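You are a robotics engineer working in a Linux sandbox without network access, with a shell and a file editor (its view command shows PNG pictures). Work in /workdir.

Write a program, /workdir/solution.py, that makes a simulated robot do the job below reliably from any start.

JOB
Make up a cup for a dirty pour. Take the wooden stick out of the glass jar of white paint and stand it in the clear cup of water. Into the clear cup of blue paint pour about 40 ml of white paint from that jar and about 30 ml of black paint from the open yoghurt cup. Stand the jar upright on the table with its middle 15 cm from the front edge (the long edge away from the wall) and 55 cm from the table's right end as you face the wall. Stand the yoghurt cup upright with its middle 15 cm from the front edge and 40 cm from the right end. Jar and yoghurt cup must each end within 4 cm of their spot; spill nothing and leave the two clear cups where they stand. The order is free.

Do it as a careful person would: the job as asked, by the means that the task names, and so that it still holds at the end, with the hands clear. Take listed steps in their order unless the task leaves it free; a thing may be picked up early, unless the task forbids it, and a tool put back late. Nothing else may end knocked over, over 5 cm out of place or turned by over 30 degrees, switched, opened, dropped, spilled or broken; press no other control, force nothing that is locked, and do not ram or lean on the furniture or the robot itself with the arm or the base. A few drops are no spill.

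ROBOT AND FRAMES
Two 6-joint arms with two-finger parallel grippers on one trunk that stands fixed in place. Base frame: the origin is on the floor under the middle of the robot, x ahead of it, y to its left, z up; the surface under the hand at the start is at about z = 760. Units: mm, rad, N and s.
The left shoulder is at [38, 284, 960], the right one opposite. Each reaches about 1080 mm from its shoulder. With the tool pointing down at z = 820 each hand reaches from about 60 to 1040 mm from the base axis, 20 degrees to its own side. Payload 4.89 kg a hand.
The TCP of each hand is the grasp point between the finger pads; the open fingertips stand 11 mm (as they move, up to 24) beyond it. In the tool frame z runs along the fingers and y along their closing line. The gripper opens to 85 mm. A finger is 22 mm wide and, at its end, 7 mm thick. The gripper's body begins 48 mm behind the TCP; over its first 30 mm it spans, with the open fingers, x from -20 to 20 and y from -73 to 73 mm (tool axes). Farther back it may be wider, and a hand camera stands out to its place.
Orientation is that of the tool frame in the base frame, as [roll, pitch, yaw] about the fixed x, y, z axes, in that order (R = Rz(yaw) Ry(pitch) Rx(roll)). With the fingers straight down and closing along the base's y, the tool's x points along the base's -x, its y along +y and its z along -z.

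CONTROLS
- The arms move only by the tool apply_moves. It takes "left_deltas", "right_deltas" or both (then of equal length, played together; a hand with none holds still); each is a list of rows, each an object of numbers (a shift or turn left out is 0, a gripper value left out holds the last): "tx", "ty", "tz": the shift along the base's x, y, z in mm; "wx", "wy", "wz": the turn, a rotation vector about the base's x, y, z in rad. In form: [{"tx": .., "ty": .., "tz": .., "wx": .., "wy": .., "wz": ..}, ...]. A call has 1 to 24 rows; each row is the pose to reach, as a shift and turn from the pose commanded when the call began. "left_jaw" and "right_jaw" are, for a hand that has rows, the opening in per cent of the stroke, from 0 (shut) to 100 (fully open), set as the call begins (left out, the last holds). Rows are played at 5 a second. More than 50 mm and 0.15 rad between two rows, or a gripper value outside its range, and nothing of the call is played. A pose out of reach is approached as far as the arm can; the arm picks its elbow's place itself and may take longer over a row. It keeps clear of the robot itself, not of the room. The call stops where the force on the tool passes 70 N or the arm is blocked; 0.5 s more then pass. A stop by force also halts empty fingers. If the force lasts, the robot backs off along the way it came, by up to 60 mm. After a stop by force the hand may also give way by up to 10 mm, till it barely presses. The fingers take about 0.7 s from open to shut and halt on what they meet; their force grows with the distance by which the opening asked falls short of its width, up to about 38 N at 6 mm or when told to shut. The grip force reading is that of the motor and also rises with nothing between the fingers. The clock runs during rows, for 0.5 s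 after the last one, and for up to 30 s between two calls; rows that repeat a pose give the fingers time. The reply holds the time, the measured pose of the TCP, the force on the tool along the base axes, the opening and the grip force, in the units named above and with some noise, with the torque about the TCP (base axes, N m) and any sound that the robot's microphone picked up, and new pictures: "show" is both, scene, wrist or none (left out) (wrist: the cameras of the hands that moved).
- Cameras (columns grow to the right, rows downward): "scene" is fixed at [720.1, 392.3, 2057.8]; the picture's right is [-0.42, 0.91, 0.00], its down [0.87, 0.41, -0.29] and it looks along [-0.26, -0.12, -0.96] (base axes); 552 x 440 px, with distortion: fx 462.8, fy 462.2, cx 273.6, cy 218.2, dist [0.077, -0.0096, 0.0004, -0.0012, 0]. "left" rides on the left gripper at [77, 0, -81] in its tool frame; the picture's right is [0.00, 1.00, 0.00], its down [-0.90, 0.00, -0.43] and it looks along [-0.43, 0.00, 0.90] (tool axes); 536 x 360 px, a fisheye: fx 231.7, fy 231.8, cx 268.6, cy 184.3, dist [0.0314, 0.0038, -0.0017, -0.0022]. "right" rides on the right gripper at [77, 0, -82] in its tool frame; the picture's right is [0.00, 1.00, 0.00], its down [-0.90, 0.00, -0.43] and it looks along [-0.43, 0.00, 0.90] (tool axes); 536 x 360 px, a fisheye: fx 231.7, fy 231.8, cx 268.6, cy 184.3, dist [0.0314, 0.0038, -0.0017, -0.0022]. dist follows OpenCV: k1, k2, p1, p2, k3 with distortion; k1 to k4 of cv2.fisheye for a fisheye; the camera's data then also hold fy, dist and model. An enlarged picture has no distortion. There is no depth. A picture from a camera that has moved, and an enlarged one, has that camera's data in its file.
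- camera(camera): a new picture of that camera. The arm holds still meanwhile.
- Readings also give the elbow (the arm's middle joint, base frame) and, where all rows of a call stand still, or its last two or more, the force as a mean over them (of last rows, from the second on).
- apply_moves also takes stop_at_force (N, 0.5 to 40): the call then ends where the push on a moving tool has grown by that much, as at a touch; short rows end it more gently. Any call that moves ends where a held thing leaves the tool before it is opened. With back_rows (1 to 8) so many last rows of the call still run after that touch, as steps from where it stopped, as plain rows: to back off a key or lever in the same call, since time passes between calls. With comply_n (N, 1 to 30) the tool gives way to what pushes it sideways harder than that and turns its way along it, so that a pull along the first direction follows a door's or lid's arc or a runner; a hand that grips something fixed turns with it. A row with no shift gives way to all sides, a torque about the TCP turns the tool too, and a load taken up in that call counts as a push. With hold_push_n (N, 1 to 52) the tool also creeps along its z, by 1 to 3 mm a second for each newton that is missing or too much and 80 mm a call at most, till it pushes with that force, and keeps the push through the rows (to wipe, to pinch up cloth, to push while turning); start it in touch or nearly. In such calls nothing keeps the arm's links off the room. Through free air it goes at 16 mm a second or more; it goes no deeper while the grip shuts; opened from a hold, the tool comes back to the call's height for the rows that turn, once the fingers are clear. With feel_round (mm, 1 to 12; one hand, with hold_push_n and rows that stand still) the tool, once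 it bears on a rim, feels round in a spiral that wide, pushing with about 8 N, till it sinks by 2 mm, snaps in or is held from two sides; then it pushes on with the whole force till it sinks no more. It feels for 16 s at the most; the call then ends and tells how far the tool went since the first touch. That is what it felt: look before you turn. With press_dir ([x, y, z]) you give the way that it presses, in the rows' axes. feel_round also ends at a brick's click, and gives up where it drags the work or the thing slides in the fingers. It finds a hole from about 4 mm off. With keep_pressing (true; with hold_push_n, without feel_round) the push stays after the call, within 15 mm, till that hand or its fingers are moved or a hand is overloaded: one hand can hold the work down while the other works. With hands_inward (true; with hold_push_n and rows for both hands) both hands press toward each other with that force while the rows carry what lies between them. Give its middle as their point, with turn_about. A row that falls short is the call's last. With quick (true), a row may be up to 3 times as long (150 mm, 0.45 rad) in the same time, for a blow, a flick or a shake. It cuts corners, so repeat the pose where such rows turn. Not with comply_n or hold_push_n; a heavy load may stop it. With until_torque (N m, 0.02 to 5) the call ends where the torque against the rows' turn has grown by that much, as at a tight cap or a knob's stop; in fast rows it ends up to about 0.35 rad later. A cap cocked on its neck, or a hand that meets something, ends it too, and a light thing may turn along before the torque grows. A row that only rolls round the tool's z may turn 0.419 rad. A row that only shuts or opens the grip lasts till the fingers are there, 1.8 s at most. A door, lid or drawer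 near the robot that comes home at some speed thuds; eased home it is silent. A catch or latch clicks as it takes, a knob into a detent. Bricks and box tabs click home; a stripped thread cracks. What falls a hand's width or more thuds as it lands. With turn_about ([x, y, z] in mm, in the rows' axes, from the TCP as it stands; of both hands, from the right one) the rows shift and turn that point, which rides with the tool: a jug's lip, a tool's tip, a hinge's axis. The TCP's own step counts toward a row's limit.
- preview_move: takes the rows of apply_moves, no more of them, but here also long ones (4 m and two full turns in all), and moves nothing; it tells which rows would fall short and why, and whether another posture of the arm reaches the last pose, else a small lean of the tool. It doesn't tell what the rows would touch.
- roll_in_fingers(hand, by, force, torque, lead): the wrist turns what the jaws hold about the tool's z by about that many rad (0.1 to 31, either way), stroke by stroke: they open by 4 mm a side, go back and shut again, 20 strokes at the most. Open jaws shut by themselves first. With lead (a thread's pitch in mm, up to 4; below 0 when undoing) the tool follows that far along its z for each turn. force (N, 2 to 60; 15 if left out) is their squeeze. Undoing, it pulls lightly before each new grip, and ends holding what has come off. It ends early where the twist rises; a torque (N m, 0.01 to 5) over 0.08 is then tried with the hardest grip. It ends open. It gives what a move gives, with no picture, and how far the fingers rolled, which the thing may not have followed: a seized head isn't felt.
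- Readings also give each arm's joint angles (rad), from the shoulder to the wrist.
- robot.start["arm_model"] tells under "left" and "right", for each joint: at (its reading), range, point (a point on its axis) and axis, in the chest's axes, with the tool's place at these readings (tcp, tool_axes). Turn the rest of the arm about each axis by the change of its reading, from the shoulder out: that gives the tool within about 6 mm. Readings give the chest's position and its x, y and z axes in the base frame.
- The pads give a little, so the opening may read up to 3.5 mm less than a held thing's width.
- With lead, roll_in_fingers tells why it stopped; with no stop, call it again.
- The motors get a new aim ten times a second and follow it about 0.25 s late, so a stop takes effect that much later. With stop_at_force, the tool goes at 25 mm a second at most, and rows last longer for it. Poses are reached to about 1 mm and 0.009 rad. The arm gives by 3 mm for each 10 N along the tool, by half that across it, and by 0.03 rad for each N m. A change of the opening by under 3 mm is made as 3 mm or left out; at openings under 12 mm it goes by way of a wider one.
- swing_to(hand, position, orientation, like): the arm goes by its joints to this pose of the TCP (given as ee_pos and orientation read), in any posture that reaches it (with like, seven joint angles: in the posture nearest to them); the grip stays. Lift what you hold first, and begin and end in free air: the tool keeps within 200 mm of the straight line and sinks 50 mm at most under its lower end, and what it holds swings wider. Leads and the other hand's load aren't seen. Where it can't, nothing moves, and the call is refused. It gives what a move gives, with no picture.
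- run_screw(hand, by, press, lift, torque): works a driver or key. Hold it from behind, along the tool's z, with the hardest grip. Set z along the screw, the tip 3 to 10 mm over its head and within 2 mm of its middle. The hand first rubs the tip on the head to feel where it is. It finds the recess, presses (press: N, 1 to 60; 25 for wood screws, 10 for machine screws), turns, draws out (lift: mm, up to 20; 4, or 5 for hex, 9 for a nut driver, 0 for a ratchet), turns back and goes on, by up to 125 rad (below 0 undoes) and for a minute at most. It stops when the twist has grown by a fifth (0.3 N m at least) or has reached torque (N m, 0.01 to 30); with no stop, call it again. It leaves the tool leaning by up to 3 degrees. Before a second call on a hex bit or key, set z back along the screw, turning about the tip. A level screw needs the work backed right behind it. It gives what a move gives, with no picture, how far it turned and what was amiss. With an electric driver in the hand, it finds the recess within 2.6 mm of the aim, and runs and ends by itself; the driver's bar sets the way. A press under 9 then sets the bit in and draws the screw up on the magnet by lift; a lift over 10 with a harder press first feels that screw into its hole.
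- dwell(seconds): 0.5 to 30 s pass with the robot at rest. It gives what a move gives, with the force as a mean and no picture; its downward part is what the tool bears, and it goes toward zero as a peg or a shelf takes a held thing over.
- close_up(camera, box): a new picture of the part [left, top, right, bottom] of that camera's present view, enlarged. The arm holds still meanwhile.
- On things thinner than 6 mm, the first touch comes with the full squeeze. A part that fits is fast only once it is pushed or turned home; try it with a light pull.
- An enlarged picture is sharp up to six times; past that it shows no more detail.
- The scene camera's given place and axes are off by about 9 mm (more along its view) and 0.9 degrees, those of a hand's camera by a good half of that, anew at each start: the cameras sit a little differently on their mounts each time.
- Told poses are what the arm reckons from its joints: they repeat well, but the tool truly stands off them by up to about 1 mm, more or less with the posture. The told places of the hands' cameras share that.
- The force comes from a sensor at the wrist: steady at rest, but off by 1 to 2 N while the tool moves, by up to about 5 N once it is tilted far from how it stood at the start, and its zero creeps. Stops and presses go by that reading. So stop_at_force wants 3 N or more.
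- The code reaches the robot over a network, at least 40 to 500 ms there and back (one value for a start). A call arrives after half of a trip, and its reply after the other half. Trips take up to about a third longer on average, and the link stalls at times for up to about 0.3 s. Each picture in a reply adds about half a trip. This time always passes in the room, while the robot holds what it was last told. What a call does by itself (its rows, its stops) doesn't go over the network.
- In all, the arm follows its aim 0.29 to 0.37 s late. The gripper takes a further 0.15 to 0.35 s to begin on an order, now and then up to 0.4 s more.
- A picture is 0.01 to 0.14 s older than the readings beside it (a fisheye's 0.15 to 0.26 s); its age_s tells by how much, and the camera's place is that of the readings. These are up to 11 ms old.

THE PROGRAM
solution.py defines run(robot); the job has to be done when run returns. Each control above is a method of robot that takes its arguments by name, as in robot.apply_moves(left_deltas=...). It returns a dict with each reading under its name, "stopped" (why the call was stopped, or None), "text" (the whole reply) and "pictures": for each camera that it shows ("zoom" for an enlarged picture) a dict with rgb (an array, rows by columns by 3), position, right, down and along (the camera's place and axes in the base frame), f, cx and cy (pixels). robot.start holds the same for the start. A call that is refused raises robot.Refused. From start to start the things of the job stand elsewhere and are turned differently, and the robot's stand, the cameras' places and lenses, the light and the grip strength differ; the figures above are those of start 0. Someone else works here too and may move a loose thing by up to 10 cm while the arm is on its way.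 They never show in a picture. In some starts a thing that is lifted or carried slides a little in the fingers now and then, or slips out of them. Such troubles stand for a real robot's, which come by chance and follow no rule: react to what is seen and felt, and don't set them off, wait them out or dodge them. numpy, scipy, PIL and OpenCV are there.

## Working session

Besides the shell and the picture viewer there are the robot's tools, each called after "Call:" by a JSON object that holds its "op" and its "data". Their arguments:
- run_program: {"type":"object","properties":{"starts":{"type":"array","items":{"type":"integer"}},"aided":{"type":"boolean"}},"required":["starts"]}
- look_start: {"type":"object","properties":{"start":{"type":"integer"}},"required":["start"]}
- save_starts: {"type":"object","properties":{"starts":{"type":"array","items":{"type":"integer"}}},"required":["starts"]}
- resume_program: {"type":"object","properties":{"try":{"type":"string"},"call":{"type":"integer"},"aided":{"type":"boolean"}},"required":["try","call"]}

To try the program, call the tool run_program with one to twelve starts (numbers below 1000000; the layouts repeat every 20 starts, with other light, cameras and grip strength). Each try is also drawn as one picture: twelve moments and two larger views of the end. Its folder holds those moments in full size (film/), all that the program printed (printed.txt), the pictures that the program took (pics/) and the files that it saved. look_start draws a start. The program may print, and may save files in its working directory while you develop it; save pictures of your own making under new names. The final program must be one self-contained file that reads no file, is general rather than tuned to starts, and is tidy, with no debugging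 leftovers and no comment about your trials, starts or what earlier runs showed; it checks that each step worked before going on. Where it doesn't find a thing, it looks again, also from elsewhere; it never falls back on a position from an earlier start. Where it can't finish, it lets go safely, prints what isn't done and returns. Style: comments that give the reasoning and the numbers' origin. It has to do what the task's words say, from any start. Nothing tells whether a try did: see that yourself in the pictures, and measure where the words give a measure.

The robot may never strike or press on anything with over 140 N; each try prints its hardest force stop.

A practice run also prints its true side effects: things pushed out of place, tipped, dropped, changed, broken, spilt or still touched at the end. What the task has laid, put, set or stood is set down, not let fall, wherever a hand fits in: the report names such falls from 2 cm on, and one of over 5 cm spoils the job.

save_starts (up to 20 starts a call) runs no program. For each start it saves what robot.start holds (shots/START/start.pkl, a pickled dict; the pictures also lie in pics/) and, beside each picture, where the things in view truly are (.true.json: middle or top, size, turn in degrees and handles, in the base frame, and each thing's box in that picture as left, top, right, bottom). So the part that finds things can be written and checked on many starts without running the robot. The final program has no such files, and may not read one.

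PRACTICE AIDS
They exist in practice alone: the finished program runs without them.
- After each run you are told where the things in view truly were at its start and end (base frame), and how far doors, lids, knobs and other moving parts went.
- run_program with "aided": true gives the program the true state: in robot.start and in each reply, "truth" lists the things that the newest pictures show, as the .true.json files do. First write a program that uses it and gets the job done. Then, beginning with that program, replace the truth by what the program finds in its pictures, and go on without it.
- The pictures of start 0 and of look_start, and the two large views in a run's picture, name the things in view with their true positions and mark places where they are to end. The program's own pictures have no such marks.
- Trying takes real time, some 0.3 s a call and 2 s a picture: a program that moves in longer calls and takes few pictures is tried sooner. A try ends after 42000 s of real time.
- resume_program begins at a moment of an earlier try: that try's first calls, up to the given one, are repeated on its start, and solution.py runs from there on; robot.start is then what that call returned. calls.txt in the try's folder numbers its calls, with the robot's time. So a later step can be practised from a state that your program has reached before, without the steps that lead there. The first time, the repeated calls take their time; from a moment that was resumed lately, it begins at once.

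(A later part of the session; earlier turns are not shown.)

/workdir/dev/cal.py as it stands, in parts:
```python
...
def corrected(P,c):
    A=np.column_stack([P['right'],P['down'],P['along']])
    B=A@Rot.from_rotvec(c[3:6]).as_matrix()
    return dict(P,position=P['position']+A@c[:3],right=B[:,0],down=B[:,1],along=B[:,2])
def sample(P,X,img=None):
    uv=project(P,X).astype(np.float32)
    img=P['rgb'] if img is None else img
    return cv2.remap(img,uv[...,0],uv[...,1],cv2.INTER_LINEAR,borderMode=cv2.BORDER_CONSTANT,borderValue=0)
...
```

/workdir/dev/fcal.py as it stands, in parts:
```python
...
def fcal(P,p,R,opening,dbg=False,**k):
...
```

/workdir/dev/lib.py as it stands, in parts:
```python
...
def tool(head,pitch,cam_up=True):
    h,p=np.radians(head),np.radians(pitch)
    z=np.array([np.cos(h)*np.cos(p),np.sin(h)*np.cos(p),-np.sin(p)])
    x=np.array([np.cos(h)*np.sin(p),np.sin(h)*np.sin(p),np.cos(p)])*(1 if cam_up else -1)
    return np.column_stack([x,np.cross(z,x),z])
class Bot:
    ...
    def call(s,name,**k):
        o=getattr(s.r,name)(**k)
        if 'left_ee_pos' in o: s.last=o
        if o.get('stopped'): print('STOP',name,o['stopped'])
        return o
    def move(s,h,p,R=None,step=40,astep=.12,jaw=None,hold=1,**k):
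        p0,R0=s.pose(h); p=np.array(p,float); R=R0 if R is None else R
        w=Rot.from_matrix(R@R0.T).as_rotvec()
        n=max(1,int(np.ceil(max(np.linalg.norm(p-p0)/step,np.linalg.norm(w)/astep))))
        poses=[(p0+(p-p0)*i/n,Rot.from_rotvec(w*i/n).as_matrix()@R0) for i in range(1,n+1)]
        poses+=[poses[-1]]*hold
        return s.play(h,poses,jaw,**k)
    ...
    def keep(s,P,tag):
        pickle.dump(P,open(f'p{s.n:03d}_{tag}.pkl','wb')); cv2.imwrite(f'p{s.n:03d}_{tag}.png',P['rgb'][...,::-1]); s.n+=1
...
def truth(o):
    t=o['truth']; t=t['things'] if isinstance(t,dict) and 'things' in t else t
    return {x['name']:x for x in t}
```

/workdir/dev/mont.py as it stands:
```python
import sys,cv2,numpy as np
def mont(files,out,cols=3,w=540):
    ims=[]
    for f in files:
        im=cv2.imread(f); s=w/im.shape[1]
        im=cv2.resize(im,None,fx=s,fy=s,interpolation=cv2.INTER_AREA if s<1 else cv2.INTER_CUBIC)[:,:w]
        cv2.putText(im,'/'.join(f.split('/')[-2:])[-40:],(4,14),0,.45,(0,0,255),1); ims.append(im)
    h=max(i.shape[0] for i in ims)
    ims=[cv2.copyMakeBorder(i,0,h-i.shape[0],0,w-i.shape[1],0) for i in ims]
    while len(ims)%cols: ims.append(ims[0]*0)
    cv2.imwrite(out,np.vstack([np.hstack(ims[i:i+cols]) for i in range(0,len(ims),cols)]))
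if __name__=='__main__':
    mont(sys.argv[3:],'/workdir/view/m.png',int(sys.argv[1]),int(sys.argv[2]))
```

View /workdir/view/m.png

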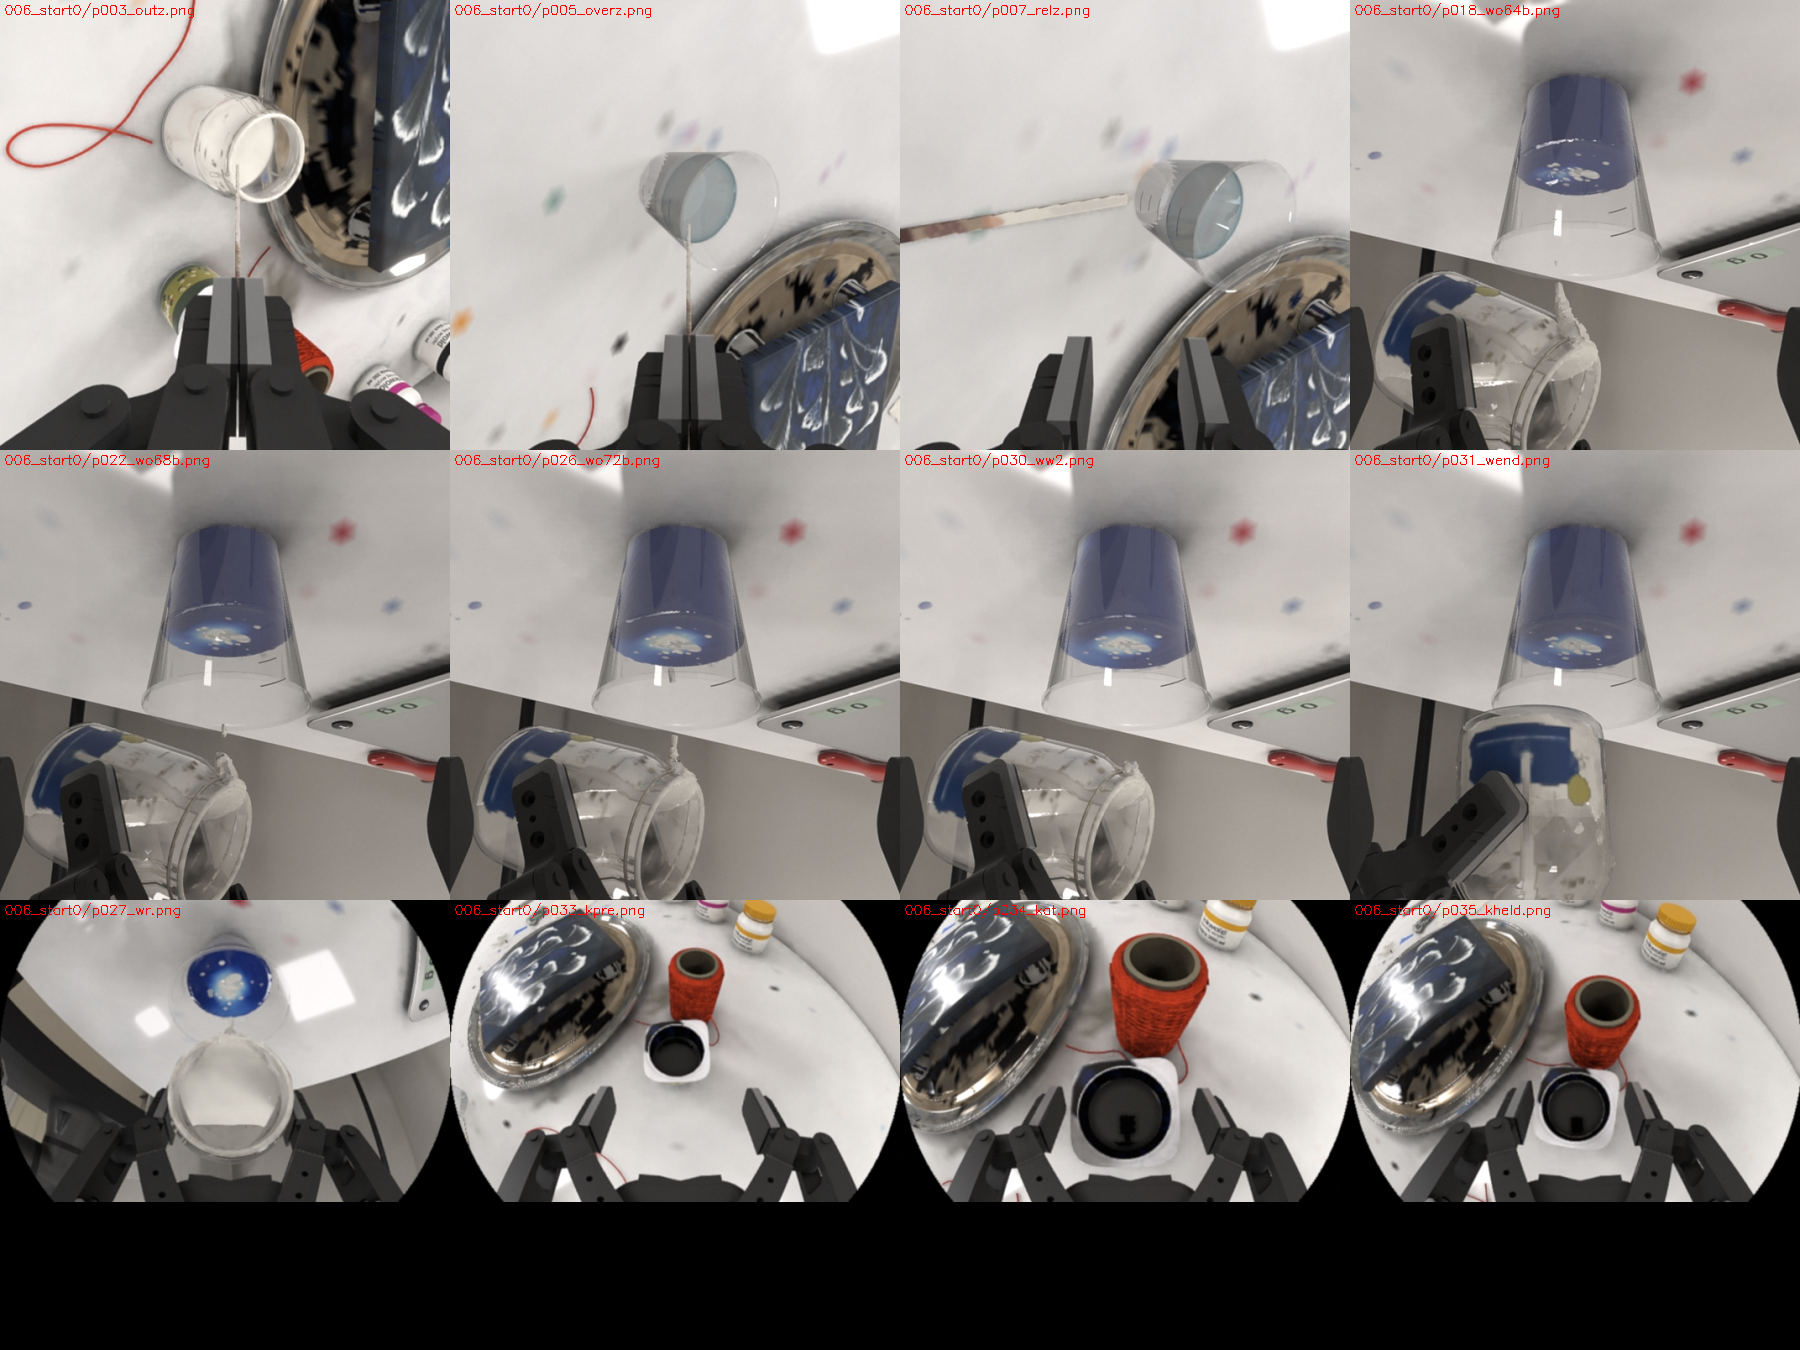

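```bash
cd /workdir/dev; cat > e5.py <<'EOF'
def unit(h): return np.array([np.cos(np.radians(h)),np.sin(np.radians(h)),0.])
def rd(o,h='right'): return [o.get(k) for k in ('t',h+'_opening',h+'_grip_force',h+'_wrist_force',h+'_ee_pos')]+[round(time.time()-T0,1)]
T0=time.time()
def run(robot):
    b=Bot(robot); T=truth(robot.start)
    yog=np.array(T['yoghurt cup']['centre'])
    b.move('right',[600,-150,1020],tool(110,90),jaw=100)
    for head,pitch,gh,back in ((51,35,21,12),(51,45,54,0)):
        R=tool(head,pitch); g=np.r_[yog[:2],760+gh]-back*R[:,2]
        b.move('right',g-90*unit(head)+[0,0,100],R); b.move('right',g-70*unit(head)+[0,0,10],R)
        print(rd(b.move('right',g,R,step=15)))
        for w in (78,74,70,66,62,58,54):
            o=b.move('right',g,R,jaw=w/.85,hold=4); print(w,rd(o))
            if o['right_grip_force']>12: break
        o=b.call('camera',camera='right'); b.keep(o['pictures']['right'],'grip'); print(truth(o)['yoghurt cup'],round(time.time()-T0,1))
        print(rd(b.move('right',g+[0,0,15],R,step=5)))
        o=b.call('camera',camera='right'); b.keep(o['pictures']['right'],'lift'); print(truth(o)['yoghurt cup'],round(time.time()-T0,1))
        print(rd(b.move('right',g,R,step=5)))
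        b.move('right',g,R,jaw=100,hold=5)
        o=b.move('right',g-70*unit(head)+[0,0,10],R,step=15,show='wrist'); yog=np.array(truth(o)['yoghurt cup']['centre']); print(truth(o)['yoghurt cup'])
EOF
cat lib.py e5.py > ../solution.py
```

```text
(no output)
```

Call:
{"op": "run_program", "data": {"starts": [0], "aided": true}}

```text
start 0: the program ran to its end; ended at 59 s after 32 calls; force stops 0; side effects: none; picture: runs/007_start0/film.png
truly, at the start (base frame, mm): stir stick middle [741.0, 80.0, 824.0], turned -99.0 degrees; mixing cup middle [494.0, 199.0, 801.0], turned 76.0 degrees; paint jar middle [743.0, 89.0, 802.0], turned -90.0 degrees; cup of blue middle [519.0, -296.0, 801.0], turned 169.0 degrees; table front strip top [415.0, 300.0, 760.0], turned -90.0 degrees; yoghurt cup middle [872.0, 52.0, 788.0], turned -90.0 degrees; small riser cup middle [676.0, 255.0, 780.0], turned -90.0 degrees; kitchen scale tare button middle [744.0, -415.0, 779.0], slid to -0.0 (shut 0.0, open 2.0)
truly, at the end (base frame, mm): stir stick middle [741.0, 80.0, 824.0], turned -99.0 degrees; mixing cup middle [494.0, 199.0, 801.0], turned 76.0 degrees; paint jar middle [743.0, 89.0, 802.0], turned -90.0 degrees; cup of blue middle [519.0, -296.0, 801.0], turned 169.0 degrees; table front strip top [415.0, 300.0, 760.0], turned -90.0 degrees; yoghurt cup middle [876.0, 50.0, 788.0], turned -92.0 degrees; twine end middle [909.0, 81.0, 765.0]; pulling string middle [709.0, 30.0, 761.0]; twine spool middle [933.0, 98.0, 807.0], turned -90.0 degrees; spare string middle [815.0, -203.0, 761.0]; small riser cup middle [882.0, 251.0, 780.0], turned -90.0 degrees; small riser cup middle [676.0, 255.0, 780.0], turned -90.0 degrees; flower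 painting middle [781.0, 327.0, 805.0], turned -91.0 degrees; lid middle [1128.0, 155.0, 842.0], turned -91.0 degrees; yellow paint tub middle [1128.0, 155.0, 803.0], turned -91.0 degrees; round drip tray middle [775.0, 331.0, 770.0], turned -90.0 degrees
truly, parts that move: kitchen scale tare button slides from 0 (shut) to 2 (open) mm: -0 at the start, -0 to -0 on the way, -0 at the end
[10.6, 85.2, 0.1, [-3.5, -4.4, -2.5], [865.8, 44.8, 788.3], 9.8]
78 [12.4, 78.0, 0.1, [-3.8, -4.7, -2.7], [866.0, 44.7, 787.2], 11.5]
74 [14.4, 74.0, 0.1, [-4.5, -3.7, -3.8], [866.2, 44.0, 788.1], 13.4]
70 [16.3, 69.9, 0.1, [-3.7, -4.4, -3.0], [865.8, 45.0, 788.2], 15.1]
66 [18.2, 66.0, 0.0, [-3.9, -3.7, -3.1], [865.4, 43.9, 788.0], 16.9]
62 [20.1, 62.0, 0.0, [-4.0, -3.9, -3.4], [866.0, 44.3, 787.6], 18.8]
58 [22.0, 58.0, 0.1, [-3.8, -3.7, -3.0], [866.1, 44.3, 787.6], 20.5]
54 [23.9, 54.3, 1.0, [-4.2, -4.0, -2.2], [865.7, 45.1, 788.0], 22.6]
{'name': 'yoghurt cup', 'centre': [874.0, 52.0, 788.0], 'size': [76.0, 78.0, 56.0], 'yaw': -90.0, 'tilt': 0, 'foot_top_z': [760.0, 816.0]} 23.7
[26.0, 54.3, 1.0, [-4.0, -3.9, -4.0], [865.1, 43.5, 802.9], 26.1]
{'name': 'yoghurt cup', 'centre': [873.0, 50.0, 803.0], 'size': [76.0, 78.0, 56.0], 'yaw': -90.0, 'tilt': 0, 'foot_top_z': [775.0, 831.0]} 27.0
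[28.2, 54.3, 1.4, [-4.0, -3.7, -3.2], [865.9, 44.5, 788.0], 29.7]
{'name': 'yoghurt cup', 'centre': [874.0, 51.0, 788.0], 'size': [76.0, 78.0, 56.0], 'yaw': -91.0, 'tilt': 0, 'foot_top_z': [760.0, 816.0]}
[38.1, 85.2, 0.0, [-4.2, -3.5, -2.8], [874.1, 50.8, 814.2], 39.6]
78 [40.0, 78.4, 0.0, [-3.6, -4.0, -2.1], [874.0, 50.7, 814.1], 41.4]
74 [41.9, 74.4, 0.0, [-3.6, -4.0, -2.4], [874.1, 50.7, 814.2], 43.3]
70 [43.8, 70.5, 0.2, [-4.3, -3.2, -2.4], [873.5, 51.0, 813.2], 45.4]
66 [45.8, 66.4, 0.1, [-4.5, -3.3, -2.2], [873.6, 51.3, 814.2], 47.6]
STOP apply_moves stopped in row 5 (right hand): the held thing left the tool; the commanded pose is now the measured one
62 [47.9, 68.8, 2.3, [-3.8, -3.5, -2.0], [874.4, 51.2, 814.5], 50.3]
58 [50.4, 61.6, 16.8, [-4.1, -3.1, 0.4], [874.3, 51.1, 814.9], 54.5]
{'name': 'yoghurt cup', 'centre': [876.0, 50.0, 788.0], 'size': [76.0, 78.0, 56.0], 'yaw': -92.0, 'tilt': 0, 'foot_top_z': [760.0, 816.0]} 55.4
[52.5, 61.6, 16.1, [-3.4, -3.4, -2.9], [873.5, 50.5, 827.7], 58.4]
{'name': 'yoghurt cup', 'centre': [875.0, 50.0, 801.0], 'size': [76.0, 78.0, 56.0], 'yaw': -92.0, 'tilt': 0, 'foot_top_z': [773.0, 829.0]} 59.3
[54.6, 61.6, 16.2, [-4.8, -3.2, -1.3], [874.3, 51.3, 814.9], 61.8]
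{'name': 'yoghurt cup', 'centre': [876.0, 50.0, 788.0], 'size': [76.0, 78.0, 56.0], 'yaw': -92.0, 'tilt': 0, 'foot_top_z': [760.0, 816.0]}
```

```bash
cd /workdir; python3 dev/mont.py 2 800 runs/007_start0/p00[13]*.png; python3 -c "
import cv2
im=cv2.imread('/workdir/view/m.png'); cv2.imwrite('/workdir/view/m.png',(255*(im/255.)**.7).astype('uint8'))"; ls -la --time-style=full-iso runs/006_start0/p0*.png | awk '{print $7,$9}' | cut -c1-8,19- | sed 's/runs.006_start0.//' | tr '\n' ' ' | head -c 600
```

```text
16:54:21 p000_fcal_l.png 16:54:23 p001_fcal_r.png 16:55:03 p002_out.png 16:55:04 p003_outz.png 16:55:15 p004_over.png 16:55:16 p005_overz.png 16:55:28 p006_rel.png 16:55:29 p007_relz.png 16:55:37 p008_wpre.png 16:55:40 p009_wat.png 16:55:47 p010_wheld.png 16:56:08 p011_obs.png 16:56:09 p012_wo0.png 16:57:27 p013_wo58.png 16:57:32 p014_wo58b.png 16:57:36 p015_wo61.png 16:57:41 p016_wo61b.png 16:58:14 p017_wo64.png 16:59:44 p018_wo64b.png 17:00:47 p019_wo66.png 17:02:20 p020_wo66b.png 17:03:35 p021_wo68.png 17:05:10 p022_wo68b.png 17:06:19 p023_wo70.png 17:07:47 p024_wo70b.png 17:08:48 p025_wo72
```

View /workdir/view/m.png

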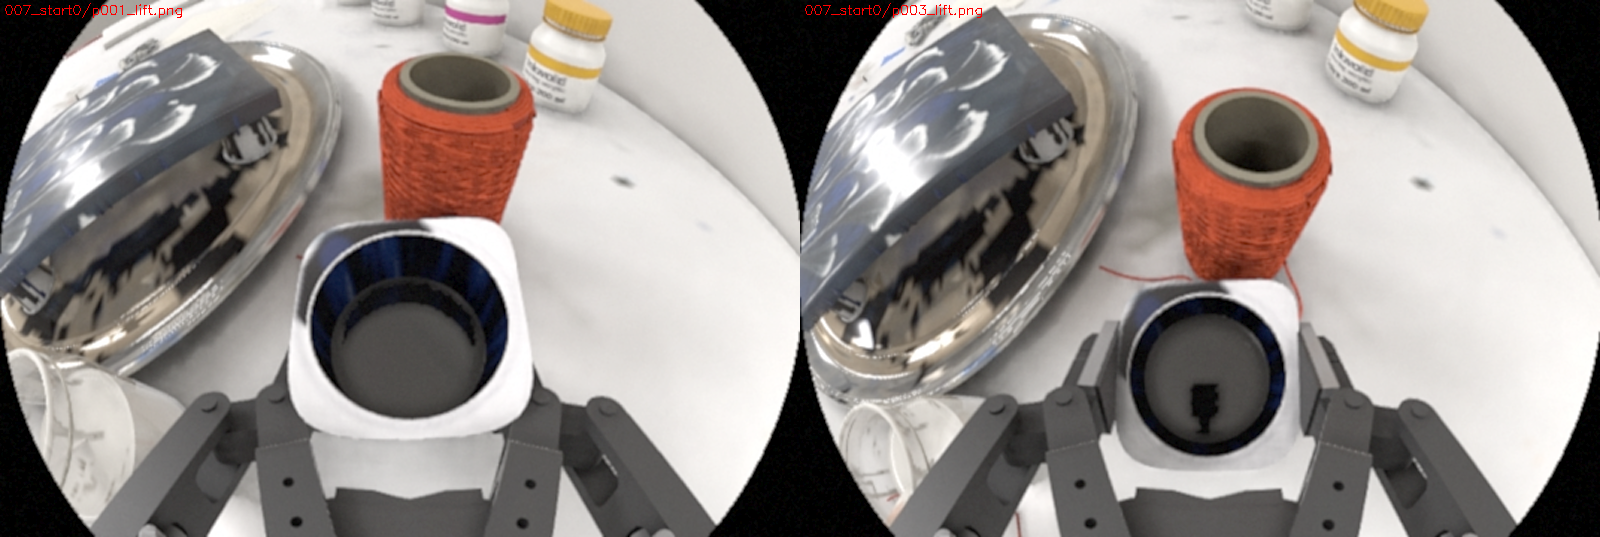

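```bash
cd /workdir/dev; cat > e6.py <<'EOF'
def unit(h): return np.array([np.cos(np.radians(h)),np.sin(np.radians(h)),0.])
def rd(o,h='right'): return [o.get(k) for k in ('t',h+'_opening',h+'_grip_force',h+'_ee_pos')]
def yg(o):
    t=truth(o)['yoghurt cup']; return t['centre'],t['yaw'],t['tilt']
def run(robot):
    b=Bot(robot); T=truth(robot.start)
    b.move('left',[450,480,1100])
    o=b.move('right',[650,-100,1020],tool(110,90),jaw=100,show='both')
    yog,yaw,_=yg(o)
    for pitch,gh,back,w in ((48,54,0,58),(48,54,8,58),(48,54,4,60),(48,50,0,56),(48,54,4,50)):
        head=(yaw+90+51-10)%90+10
        R=tool(head,pitch); g=np.r_[yog[:2],760+gh]-back*R[:,2]
        b.move('right',g-60*R[:,2],R)
        b.move('right',g,R,step=15)
        o=b.move('right',g,R,jaw=w/.85,hold=7); print(pitch,gh,back,w,rd(o),o['right_joint angles'])
        if o['stopped']: o=b.move('right',g,R,jaw=w/.85,hold=7); print('again',rd(o))
        o=b.move('right',g+[0,0,15],R,step=5,show='wrist'); print('  lift',rd(o),yg(o))
        b.move('right',g,R,step=5)
        b.move('right',g,R,jaw=100,hold=5)
        o=b.move('right',g-60*R[:,2],R,step=15,show='wrist'); yog,yaw,_=yg(o); print('  after',yg(o))
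EOF
cat lib.py e6.py > ../solution.py
```

```text
(no output)
```

Call:
{"op": "run_program", "data": {"starts": [0,16,11,4], "aided": true}}

```text
start 0: the program ran to its end; ended at 78 s after 37 calls; force stops 0; side effects: none; picture: runs/008_start0/film.png
truly, at the start (base frame, mm): stir stick middle [741.0, 80.0, 824.0], turned -99.0 degrees; mixing cup middle [494.0, 199.0, 801.0], turned 76.0 degrees; paint jar middle [743.0, 89.0, 802.0], turned -90.0 degrees; cup of blue middle [519.0, -296.0, 801.0], turned 169.0 degrees; table front strip top [415.0, 300.0, 760.0], turned -90.0 degrees; yoghurt cup middle [872.0, 52.0, 788.0], turned -90.0 degrees; small riser cup middle [676.0, 255.0, 780.0], turned -90.0 degrees; kitchen scale tare button middle [744.0, -415.0, 779.0], slid to -0.0 (shut 0.0, open 2.0)
truly, at the end (base frame, mm): stir stick middle [741.0, 80.0, 824.0], turned -99.0 degrees; mixing cup middle [494.0, 199.0, 801.0], turned 76.0 degrees; paint jar middle [743.0, 89.0, 802.0], turned -90.0 degrees; cup of blue middle [519.0, -296.0, 801.0], turned 169.0 degrees; table front strip top [415.0, 300.0, 760.0], turned -90.0 degrees; yoghurt cup middle [882.0, 46.0, 788.0], turned -96.0 degrees; twine spool middle [933.0, 98.0, 807.0], turned -90.0 degrees; twine end middle [909.0, 81.0, 765.0]; pulling string middle [709.0, 30.0, 761.0]; spare string middle [815.0, -203.0, 761.0]; small riser cup middle [882.0, 251.0, 780.0], turned -90.0 degrees; small riser cup middle [676.0, 255.0, 780.0], turned -90.0 degrees; lid middle [1128.0, 155.0, 842.0], turned -91.0 degrees; yellow paint tub middle [1128.0, 155.0, 803.0], turned -91.0 degrees; flower painting middle [781.0, 327.0, 805.0], turned -91.0 degrees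; round drip tray middle [775.0, 331.0, 770.0], turned -90.0 degrees
truly, parts that move: kitchen scale tare button slides from 0 (shut) to 2 (open) mm: -0 at the start, -0 to -0 on the way, -0 at the end
48 54 0 58 [14.1, 61.6, 16.5, [872.2, 51.4, 814.3]] [0.283, 1.086, 0.0, 1.093, 2.819, 1.18, 2.672]
  lift [15.8, 61.6, 16.3, [871.6, 52.4, 827.9]] ([873.0, 51.0, 801.0], -91.0, 0)
  after ([874.0, 50.0, 788.0], -91.0, 0)
48 54 8 58 [28.0, 61.6, 16.4, [870.5, 45.7, 820.6]] [0.278, 1.066, 0.0, 1.114, 2.817, 1.185, 2.677]
  lift [29.7, 61.6, 17.0, [870.8, 45.8, 834.6]] ([876.0, 49.0, 802.0], -92.0, 0)
  after ([876.0, 49.0, 788.0], -92.0, 0)
48 54 4 60 [41.7, 62.0, 11.7, [873.5, 47.0, 817.8]] [0.283, 1.077, 0.0, 1.103, 2.826, 1.201, 2.693]
  lift [43.5, 62.0, 11.3, [874.3, 47.6, 831.1]] ([878.0, 49.0, 801.0], -93.0, 0)
  after ([879.0, 48.0, 788.0], -94.0, 0)
48 50 0 56 [55.5, 60.8, 24.6, [879.7, 47.7, 811.6]] [0.288, 1.096, 0.0, 1.079, 2.829, 1.227, 2.731]
  lift [57.2, 60.8, 24.7, [878.6, 48.2, 823.7]] ([880.0, 47.0, 800.0], -95.0, 0)
  after ([880.0, 46.0, 788.0], -95.0, 0)
48 54 4 50 [69.2, 58.8, 30.8, [878.1, 43.3, 818.9]] [0.284, 1.079, 0.0, 1.101, 2.845, 1.232, 2.742]
  lift [71.6, 57.2, 31.8, [878.1, 44.5, 830.7]] ([882.0, 46.0, 800.0], -96.0, 0)
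  after ([882.0, 46.0, 788.0], -96.0, 0)

start 16: the program ran to its end; ended at 76 s after 37 calls; force stops 0; side effects: none; picture: runs/008_start16/film.png
truly, at the start (base frame, mm): stir stick middle [841.0, 130.0, 824.0], turned -99.0 degrees; mixing cup middle [588.0, 245.0, 801.0], turned -161.0 degrees; paint jar middle [843.0, 139.0, 802.0], turned -90.0 degrees; cup of blue middle [712.0, -192.0, 801.0], turned 90.0 degrees; table front strip top [515.0, 350.0, 760.0], turned -90.0 degrees; yoghurt cup middle [972.0, 102.0, 788.0], turned -90.0 degrees; small riser cup middle [776.0, 305.0, 780.0], turned -90.0 degrees; small riser cup middle [779.0, 453.0, 780.0], turned -90.0 degrees; flower painting middle [881.0, 377.0, 805.0], turned -91.0 degrees; kitchen scale tare button middle [844.0, -365.0, 779.0], slid to -0.0 (shut 0.0, open 2.0); round drip tray middle [875.0, 381.0, 770.0], turned -90.0 degrees
truly, at the end (base frame, mm): stir stick middle [841.0, 130.0, 824.0], turned -99.0 degrees; mixing cup middle [588.0, 245.0, 801.0], turned -161.0 degrees; paint jar middle [843.0, 139.0, 802.0], turned -90.0 degrees; cup of blue middle [712.0, -192.0, 801.0], turned 90.0 degrees; table front strip top [515.0, 350.0, 760.0], turned -90.0 degrees; yoghurt cup middle [976.0, 99.0, 788.0], turned -95.0 degrees; twine spool middle [1033.0, 148.0, 807.0], turned -90.0 degrees; twine end middle [1009.0, 131.0, 765.0]; pulling string middle [809.0, 80.0, 761.0]; spare string middle [915.0, -153.0, 761.0]; small riser cup middle [982.0, 300.0, 780.0], turned -90.0 degrees; small riser cup middle [776.0, 305.0, 780.0], turned -90.0 degrees; lid middle [1228.0, 205.0, 842.0], turned -91.0 degrees; flower painting middle [881.0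, 377.0, 805.0], turned -91.0 degrees; yellow paint tub middle [1228.0, 205.0, 803.0], turned -91.0 degrees; round drip tray middle [875.0, 381.0, 770.0], turned -90.0 degrees
truly, parts that move: kitchen scale tare button slides from 0 (shut) to 2 (open) mm: -0 at the start, -0 to -0 on the way, -0 at the end
48 54 0 58 [13.3, 61.6, 12.2, [972.1, 101.8, 814.9]] [0.305, 1.499, 0.0, 0.215, 2.354, 1.194, 2.684]
  lift [14.9, 61.6, 11.9, [972.0, 102.2, 828.8]] ([973.0, 101.0, 802.0], -91.0, 0)
  after ([973.0, 101.0, 788.0], -91.0, 0)
48 54 8 58 [26.8, 61.6, 12.5, [969.7, 97.0, 819.9]] [0.304, 1.442, 0.0, 0.328, 2.424, 1.201, 2.697]
  lift [28.6, 61.6, 12.7, [969.4, 95.9, 834.5]] ([974.0, 100.0, 803.0], -91.0, 0)
  after ([973.0, 101.0, 788.0], -92.0, 0)
48 54 4 60 [40.4, 62.3, 7.6, [971.4, 98.0, 816.8]] [0.307, 1.463, 0.0, 0.286, 2.403, 1.216, 2.714]
  lift [42.2, 62.3, 7.6, [970.9, 99.4, 832.0]] ([973.0, 101.0, 803.0], -93.0, 0)
  after ([974.0, 101.0, 788.0], -93.0, 0)
48 50 0 56 [54.0, 60.8, 17.7, [974.2, 101.5, 810.6]] [0.312, 1.494, 0.0, 0.243, 2.407, 1.232, 2.738]
  lift [55.7, 60.8, 18.0, [974.0, 100.7, 824.5]] ([975.0, 100.0, 802.0], -93.0, 1)
  after ([975.0, 100.0, 788.0], -94.0, 0)
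48 54 4 50 [68.0, 56.6, 23.8, [973.9, 97.6, 818.5]] [0.311, 1.463, 0.0, 0.288, 2.421, 1.236, 2.744]
  lift [69.7, 56.6, 24.4, [973.3, 98.6, 830.2]] ([976.0, 100.0, 800.0], -95.0, 1)
  after ([976.0, 99.0, 788.0], -95.0, 0)

start 11: the program ran to its end; ended at 73 s after 37 calls; force stops 0; side effects: none; picture: runs/008_start11/film.png
truly, at the start (base frame, mm): stir stick middle [841.0, 30.0, 824.0], turned -99.0 degrees; mixing cup middle [600.0, 111.0, 801.0], turned -11.0 degrees; paint jar middle [843.0, 39.0, 802.0], turned -90.0 degrees; cup of blue middle [690.0, -240.0, 801.0], turned -6.0 degrees; table front strip top [515.0, 250.0, 760.0], turned -90.0 degrees; yoghurt cup middle [972.0, 2.0, 788.0], turned -90.0 degrees; small riser cup middle [776.0, 205.0, 780.0], turned -90.0 degrees; small riser cup middle [779.0, 353.0, 780.0], turned -90.0 degrees; flower painting middle [881.0, 277.0, 805.0], turned -91.0 degrees
truly, at the end (base frame, mm): stir stick middle [841.0, 30.0, 824.0], turned -99.0 degrees; mixing cup middle [600.0, 111.0, 801.0], turned -11.0 degrees; paint jar middle [843.0, 39.0, 802.0], turned -90.0 degrees; cup of blue middle [690.0, -240.0, 801.0], turned -6.0 degrees; table front strip top [515.0, 250.0, 760.0], turned -90.0 degrees; yoghurt cup middle [976.0, -1.0, 788.0], turned -94.0 degrees; twine spool middle [1033.0, 48.0, 807.0], turned -90.0 degrees; twine end middle [1009.0, 31.0, 765.0]; pulling string middle [809.0, -20.0, 761.0]; spare string middle [915.0, -253.0, 761.0]; small riser cup middle [982.0, 200.0, 780.0], turned -90.0 degrees; small riser cup middle [776.0, 205.0, 780.0], turned -90.0 degrees; lid middle [1228.0, 105.0, 842.0], turned -91.0 degrees; flower painting middle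 [881.0, 277.0, 805.0], turned -91.0 degrees; yellow paint tub middle [1228.0, 105.0, 803.0], turned -91.0 degrees; round drip tray middle [875.0, 281.0, 770.0], turned -90.0 degrees
48 54 0 58 [13.9, 62.0, 10.3, [972.1, 1.9, 814.9]] [0.194, 1.274, 0.0, 0.682, 2.562, 1.127, 2.587]
  lift [15.5, 62.0, 10.1, [971.9, 2.9, 828.0]] ([973.0, 2.0, 801.0], -91.0, 0)
  after ([973.0, 1.0, 788.0], -92.0, 0)
48 54 8 58 [26.8, 62.0, 11.6, [969.8, -3.5, 820.0]] [0.194, 1.248, 0.0, 0.724, 2.59, 1.147, 2.621]
  lift [29.1, 62.0, 12.5, [969.8, -3.3, 834.8]] ([974.0, 0.0, 801.0], -93.0, 0)
  after ([973.0, 0.0, 788.0], -93.0, 0)
48 54 4 60 [40.5, 62.8, 7.4, [970.9, -2.0, 818.1]] [0.199, 1.251, 0.0, 0.724, 2.606, 1.162, 2.642]
  lift [42.0, 62.8, 7.0, [971.3, -1.9, 830.8]] ([975.0, 0.0, 801.0], -93.0, 0)
  after ([974.0, 0.0, 788.0], -93.0, 0)
48 50 0 56 [53.3, 61.6, 13.2, [974.0, 0.2, 810.2]] [0.201, 1.274, 0.0, 0.698, 2.602, 1.164, 2.644]
  lift [54.9, 61.6, 12.8, [973.8, 0.1, 824.9]] ([975.0, 0.0, 803.0], -93.0, 1)
  after ([975.0, 0.0, 788.0], -94.0, 0)
48 54 4 50 [66.0, 60.8, 22.8, [972.9, -2.1, 818.1]] [0.201, 1.257, 0.0, 0.714, 2.604, 1.171, 2.656]
  lift [67.6, 60.8, 22.6, [973.2, -2.0, 830.8]] ([976.0, 0.0, 801.0], -94.0, 0)
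  after ([976.0, -1.0, 788.0], -94.0, 0)

start 4: the program ran to its end; ended at 69 s after 37 calls; force stops 0; side effects: none; picture: runs/008_start4/film.png
truly, at the start (base frame, mm): stir stick middle [791.0, 80.0, 824.0], turned -99.0 degrees; mixing cup middle [524.0, 160.0, 801.0], turned 172.0 degrees; paint jar middle [793.0, 89.0, 802.0], turned -90.0 degrees; cup of blue middle [615.0, -204.0, 801.0], turned -62.0 degrees; table front strip top [465.0, 300.0, 760.0], turned -90.0 degrees; yoghurt cup middle [900.0, 65.0, 788.0], turned 3.0 degrees; small riser cup middle [729.0, 403.0, 780.0], turned -90.0 degrees; flower painting middle [831.0, 327.0, 805.0], turned -91.0 degrees; small riser cup middle [726.0, 255.0, 780.0], turned -90.0 degrees; round drip tray middle [825.0, 331.0, 770.0], turned -90.0 degrees; small riser cup middle [932.0, 250.0, 780.0], turned -90.0 degrees; kitchen scale tare button middle [794.0, -415.0, 779.0], slid to -0.0 (shut 0.0, open 2.0); nozzle cap middle [772.0, 633.0, 767.0], turned -66.0 degrees
truly, at the end (base frame, mm): stir stick middle [788.0, 80.0, 824.0], turned -99.0 degrees; mixing cup middle [524.0, 160.0, 801.0], turned 172.0 degrees; paint jar middle [790.0, 89.0, 802.0], turned -93.0 degrees; cup of blue middle [615.0, -204.0, 801.0], turned -62.0 degrees; table front strip top [465.0, 300.0, 760.0], turned -90.0 degrees; yoghurt cup middle [901.0, 68.0, 788.0], turned -2.0 degrees; twine end middle [959.0, 81.0, 765.0]; twine spool middle [983.0, 98.0, 807.0], turned -90.0 degrees; pulling string middle [759.0, 30.0, 761.0]; small riser cup middle [932.0, 250.0, 780.0], turned -90.0 degrees; spare string middle [865.0, -203.0, 761.0]; small riser cup middle [726.0, 255.0,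 780.0], turned -90.0 degrees; flower painting middle [831.0, 327.0, 805.0], turned -91.0 degrees; round drip tray middle [825.0, 331.0, 770.0], turned -90.0 degrees; lid middle [1178.0, 155.0, 842.0], turned -91.0 degrees; yellow paint tub middle [1178.0, 155.0, 803.0], turned -91.0 degrees
truly, parts that move: kitchen scale tare button slides from 0 (shut) to 2 (open) mm: -0 at the start, -0 to -0 on the way, -0 at the end
48 54 0 58 [12.8, 62.4, 13.0, [900.3, 64.2, 814.4]] [0.279, 1.164, 0.0, 0.918, 2.7, 1.145, 2.618]
  lift [14.3, 62.0, 13.4, [899.9, 65.3, 828.1]] ([900.0, 66.0, 802.0], 2.0, 0)
  after ([900.0, 66.0, 788.0], 2.0, 0)
48 54 8 58 [25.2, 62.4, 13.5, [897.0, 61.8, 820.7]] [0.281, 1.141, 0.0, 0.949, 2.717, 1.161, 2.632]
  lift [26.8, 62.4, 12.9, [896.9, 61.7, 833.8]] ([900.0, 66.0, 801.0], 1.0, 1)
  after ([900.0, 66.0, 788.0], 1.0, 0)
48 54 4 60 [37.5, 63.2, 10.4, [898.2, 63.9, 817.4]] [0.284, 1.152, 0.0, 0.939, 2.721, 1.166, 2.653]
  lift [39.0, 63.2, 9.5, [898.6, 63.7, 831.4]] ([900.0, 66.0, 802.0], 0.0, 1)
  after ([900.0, 66.0, 788.0], 0.0, 0)
48 50 0 56 [49.8, 61.2, 18.9, [899.8, 66.0, 810.3]] [0.29, 1.166, 0.0, 0.934, 2.744, 1.182, 2.672]
  lift [51.3, 61.2, 19.0, [899.8, 66.1, 824.6]] ([900.0, 67.0, 802.0], -1.0, 0)
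  after ([900.0, 66.0, 788.0], -1.0, 0)
48 54 4 50 [62.0, 59.2, 28.6, [897.7, 63.4, 818.4]] [0.29, 1.147, 0.0, 0.953, 2.747, 1.192, 2.691]
  lift [63.5, 59.2, 28.1, [898.7, 64.1, 830.2]] ([901.0, 67.0, 800.0], -1.0, 0)
  after ([901.0, 68.0, 788.0], -2.0, 0)
```

```bash
cd /workdir/dev; cat > t_l.py <<'EOF'
for f in ('lib','cal','fcal'): exec(open(f'/workdir/dev/{f}.py').read())
import glob,re
L=lambda f:pickle.load(open(f,'rb'))
r='/workdir/runs/006_start0/'
def toolpose(P):
    A=np.column_stack([P['right'],P['down'],P['along']]); 
    B=np.column_stack([[0,1,0],[-.9021,0,-.4316],[-.4316,0,.9021]]); R=A@B.T
    return P['position']-R@np.array([76.8,0,-82.1]),R
P=L(r+'p000_fcal_l.pkl'); c,n,res,sd=fcal(P,*toolpose(P),85.2); print(c,n,res)
cup=np.array([519,-296.])
def unroll(P,k=8):
    d=np.r_[cup,0]-P['position']; d[2]=0; d/=np.linalg.norm(d); s=np.cross(d,[0,0,1])
    u,z=np.meshgrid(np.arange(-45,45,1/k),np.arange(100,-15,-1/k))
    im=sample(P,np.r_[cup,760]+u[...,None]*s+z[...,None]*np.array([0,0,1.]))[...,::-1].copy()
    for t in range(-40,45,10): im[::5,(t+45)*k]=(0,160,0)
    for t in range(-10,100,10): im[(100-t)*k,::5]=(0,160,0)
    return im
ims=[unroll(corrected(L(f),c)) for f in (r+'p012_wo0.pkl',r+'p031_wend.pkl')]
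cv2.imwrite('/workdir/view/m.png',np.hstack(ims))
EOF
python3 t_l.py
```

```text
[ 1.   -1.93 -4.17  0.    0.    0.  ] 35 [np.float64(0.4971229665755676), np.float64(-0.4192189725776445), np.float64(0.35468374080868176), np.float64(0.34924953330137826)]
```

View /workdir/view/m.png

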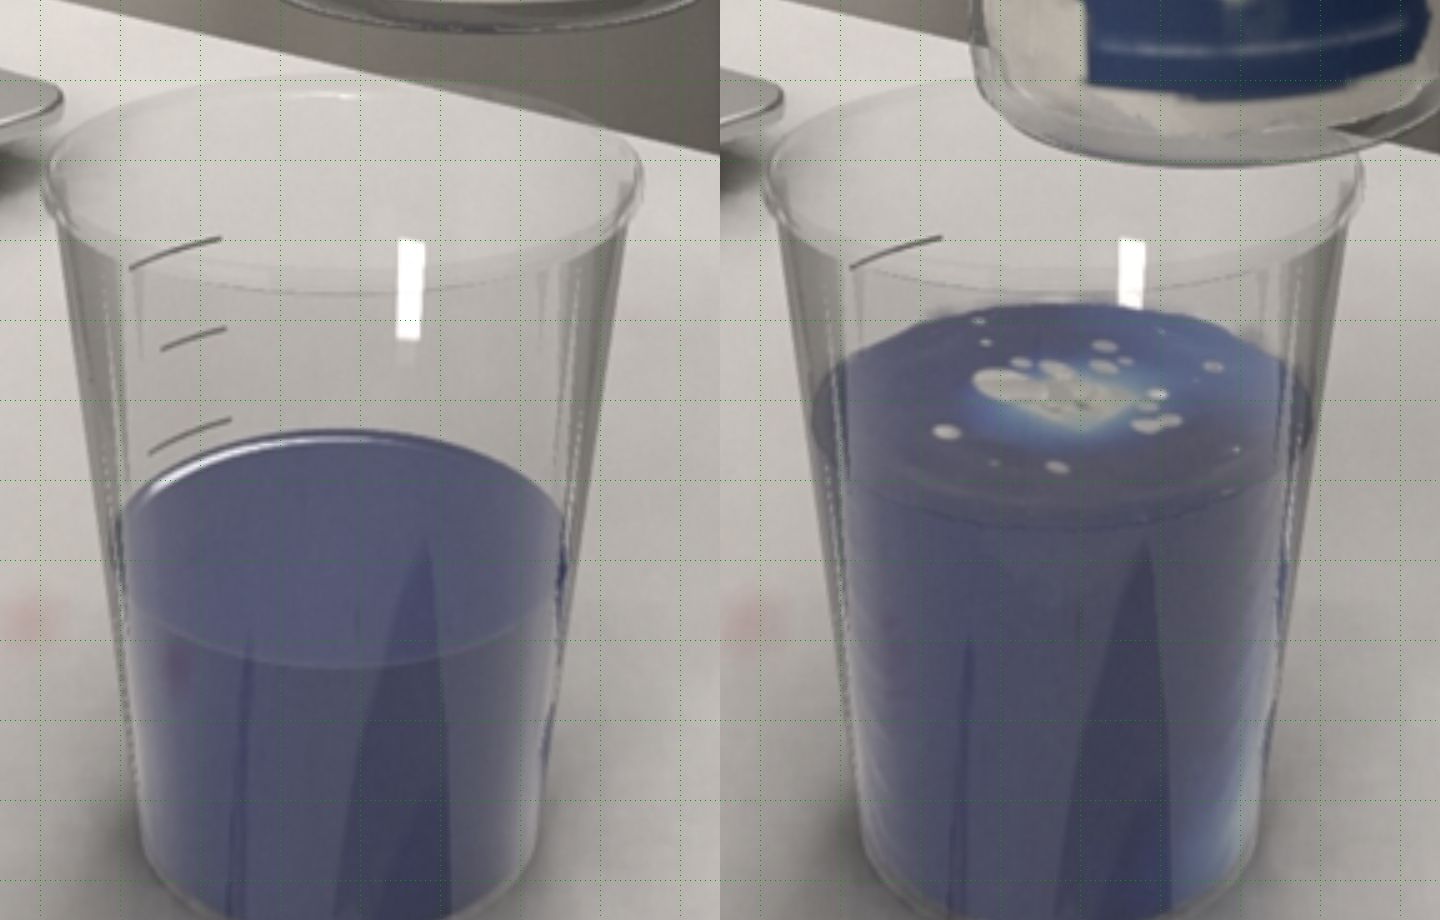

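```bash
cd /workdir/dev; cat > lev.py <<'EOF'
def cup_r(h): return 24.3+.133*h
def cup_ml(h):
    return np.pi*(cup_r(h)**3-cup_r(0)**3)/(3*.133)/1000
def level(P,cup,dbg=False):
    d=np.r_[cup,0]-P['position']; a0=np.arctan2(d[1],d[0])
    h=np.arange(10,80,.1); a=a0+np.radians(np.linspace(-45,45,31))
    H,A=np.meshgrid(h,a)
    X=np.dstack([cup[0]+cup_r(H)*np.cos(A),cup[1]+cup_r(H)*np.sin(A),760+H])
    im=sample(P,X,P['rgb'].astype(np.float32))
    g=np.log(im[...,0]+10)
    k=10; cs=np.cumsum(g,1); step=np.zeros_like(g); step[:,k:-k]=(cs[:,2*k:]-2*cs[:,k:-k]+cs[:,:-2*k])/k
    m=np.median(step,0); i=m.argmax()
    lo=max(0,i-20); each=h[lo+step[:,lo:i+21].argmax(1)]
    return h[i],np.median(each),np.std(each),m[i]
EOF
cat > t_l2.py <<'EOF'
for f in ('lib','cal','fcal','lev'): exec(open(f'/workdir/dev/{f}.py').read())
import glob,re
L=lambda f:pickle.load(open(f,'rb'))
c=np.array([1,-1.93,-4.17,0,0,0.])
for r,pat in (('/workdir/runs/006_start0/','p*_[wk][oew]*.pkl'),('/workdir/runs/005_start0/','p*_[oew][0-9n]*.pkl')):
  v0=None
  for f in sorted(glob.glob(r+pat)):
    o=level(corrected(L(f),c),np.array([519+1.5,-296.+1.3])); v0=v0 or cup_ml(o[1])
    print(f[-16:],np.array(o),round(cup_ml(o[1])-v0,1))
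EOF
python3 t_l2.py; cd ..; python3 -c "
import cv2,numpy as np
r='runs/006_start0/'
ims=[cv2.resize(cv2.imread(r+f)[::-1,::-1],None,fx=1.4,fy=1.4,interpolation=cv2.INTER_CUBIC)[:400] for f in ('p012_wo0.png','p031_wend.png')]
cv2.imwrite('view/m.png',np.hstack(ims))"
```

```text
rt0/p012_wo0.pkl [33.7  33.7   1.    0.51] 0.0
t0/p013_wo58.pkl [33.9  33.8   0.85  0.44] 0.3
0/p014_wo58b.pkl [33.9  33.8   0.92  0.45] 0.3
t0/p015_wo61.pkl [33.9  33.8   0.84  0.45] 0.3
0/p016_wo61b.pkl [33.9  33.8   0.85  0.44] 0.3
t0/p017_wo64.pkl [33.8  33.8   0.55  0.44] 0.3
0/p018_wo64b.pkl [37.5  37.4   0.19  0.49] 9.8
t0/p019_wo66.pkl [38.5  38.5   0.51  0.48] 12.8
0/p020_wo66b.pkl [40.3  40.2   0.43  0.44] 17.4
t0/p021_wo68.pkl [42.4  42.4   0.52  0.43] 23.6
0/p022_wo68b.pkl [43.7  43.8   0.23  0.51] 27.5
t0/p023_wo70.pkl [45.   45.    0.56  0.46] 31.0
0/p024_wo70b.pkl [46.1  46.2   0.31  0.49] 34.4
t0/p025_wo72.pkl [47.5  47.6   0.65  0.43] 38.5
0/p026_wo72b.pkl [48.8  48.8   0.21  0.5 ] 42.1
rt0/p028_ww0.pkl [50.   50.    0.34  0.46] 45.7
rt0/p029_ww1.pkl [50.   50.    0.3   0.44] 45.7
rt0/p030_ww2.pkl [50.   50.    0.3   0.44] 45.7
t0/p031_wend.pkl [50.   50.1   0.31  0.41] 46.0
rt0/p037_ko0.pkl [50.   50.1   0.52  0.47] 46.0
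t0/p038_ko45.pkl [50.   50.1   0.52  0.48] 46.0
0/p039_ko45b.pkl [50.2  50.2   0.51  0.49] 46.3
t0/p040_ko50.pkl [50.2  50.2   0.52  0.49] 46.3
0/p041_ko50b.pkl [50.2  50.1   0.54  0.49] 46.0
t0/p042_ko55.pkl [50.1  50.2   0.54  0.5 ] 46.3
0/p043_ko55b.pkl [50.1  50.1   0.53  0.49] 46.0
t0/p044_ko60.pkl [50.1  50.2   0.53  0.5 ] 46.3
0/p045_ko60b.pkl [50.2  50.2   0.53  0.5 ] 46.3
t0/p046_ko64.pkl [50.2  50.2   0.52  0.5 ] 46.3
0/p047_ko64b.pkl [50.1  50.2   0.53  0.5 ] 46.3
t0/p048_ko68.pkl [50.2  50.2   0.52  0.49] 46.3
0/p049_ko68b.pkl [50.1  50.1   0.54  0.49] 46.0
t0/p050_ko72.pkl [50.1  50.2   0.55  0.49] 46.3
0/p051_ko72b.pkl [50.1  50.2   0.52  0.49] 46.3
t0/p052_ko76.pkl [50.   50.1   0.52  0.49] 46.0
0/p053_ko76b.pkl [50.2  50.2   0.52  0.49] 46.3
t0/p054_ko80.pkl [50.2  50.1   0.52  0.49] 46.0
0/p055_ko80b.pkl [50.2  50.2   0.54  0.49] 46.3
rt0/p057_kw0.pkl [50.2  50.2   0.52  0.49] 46.3
rt0/p058_kw1.pkl [50.1  50.2   0.52  0.49] 46.3
rt0/p059_kw2.pkl [50.2  50.2   0.52  0.49] 46.3
t0/p060_kend.pkl [50.2  50.2   0.52  0.48] 46.3
art0/p015_o0.pkl [33.7  33.7   0.99  0.45] 0.0
rt0/p016_o40.pkl [33.8  33.7   0.88  0.42] 0.0
rt0/p018_o43.pkl [33.8  33.8   0.92  0.42] 0.3
rt0/p020_o46.pkl [33.8  33.7   0.95  0.41] 0.0
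rt0/p022_o49.pkl [33.8  33.8   0.92  0.41] 0.3
rt0/p024_o52.pkl [33.8  33.7   0.92  0.43] 0.0
rt0/p026_o55.pkl [33.8  33.7   0.87  0.42] 0.0
rt0/p028_o58.pkl [33.8  33.7   0.91  0.42] 0.0
rt0/p030_o61.pkl [33.8  33.7   0.86  0.48] 0.0
rt0/p032_o64.pkl [33.7  33.7   0.37  0.45] 0.0
art0/p034_w0.pkl [37.6  37.5   0.72  0.38] 10.1
art0/p035_w1.pkl [37.7  37.8   0.56  0.41] 10.9
art0/p036_w2.pkl [38.4  39.    0.81  0.32] 14.1
rt0/p037_end.pkl [40.   40.    0.53  0.44] 16.9
```

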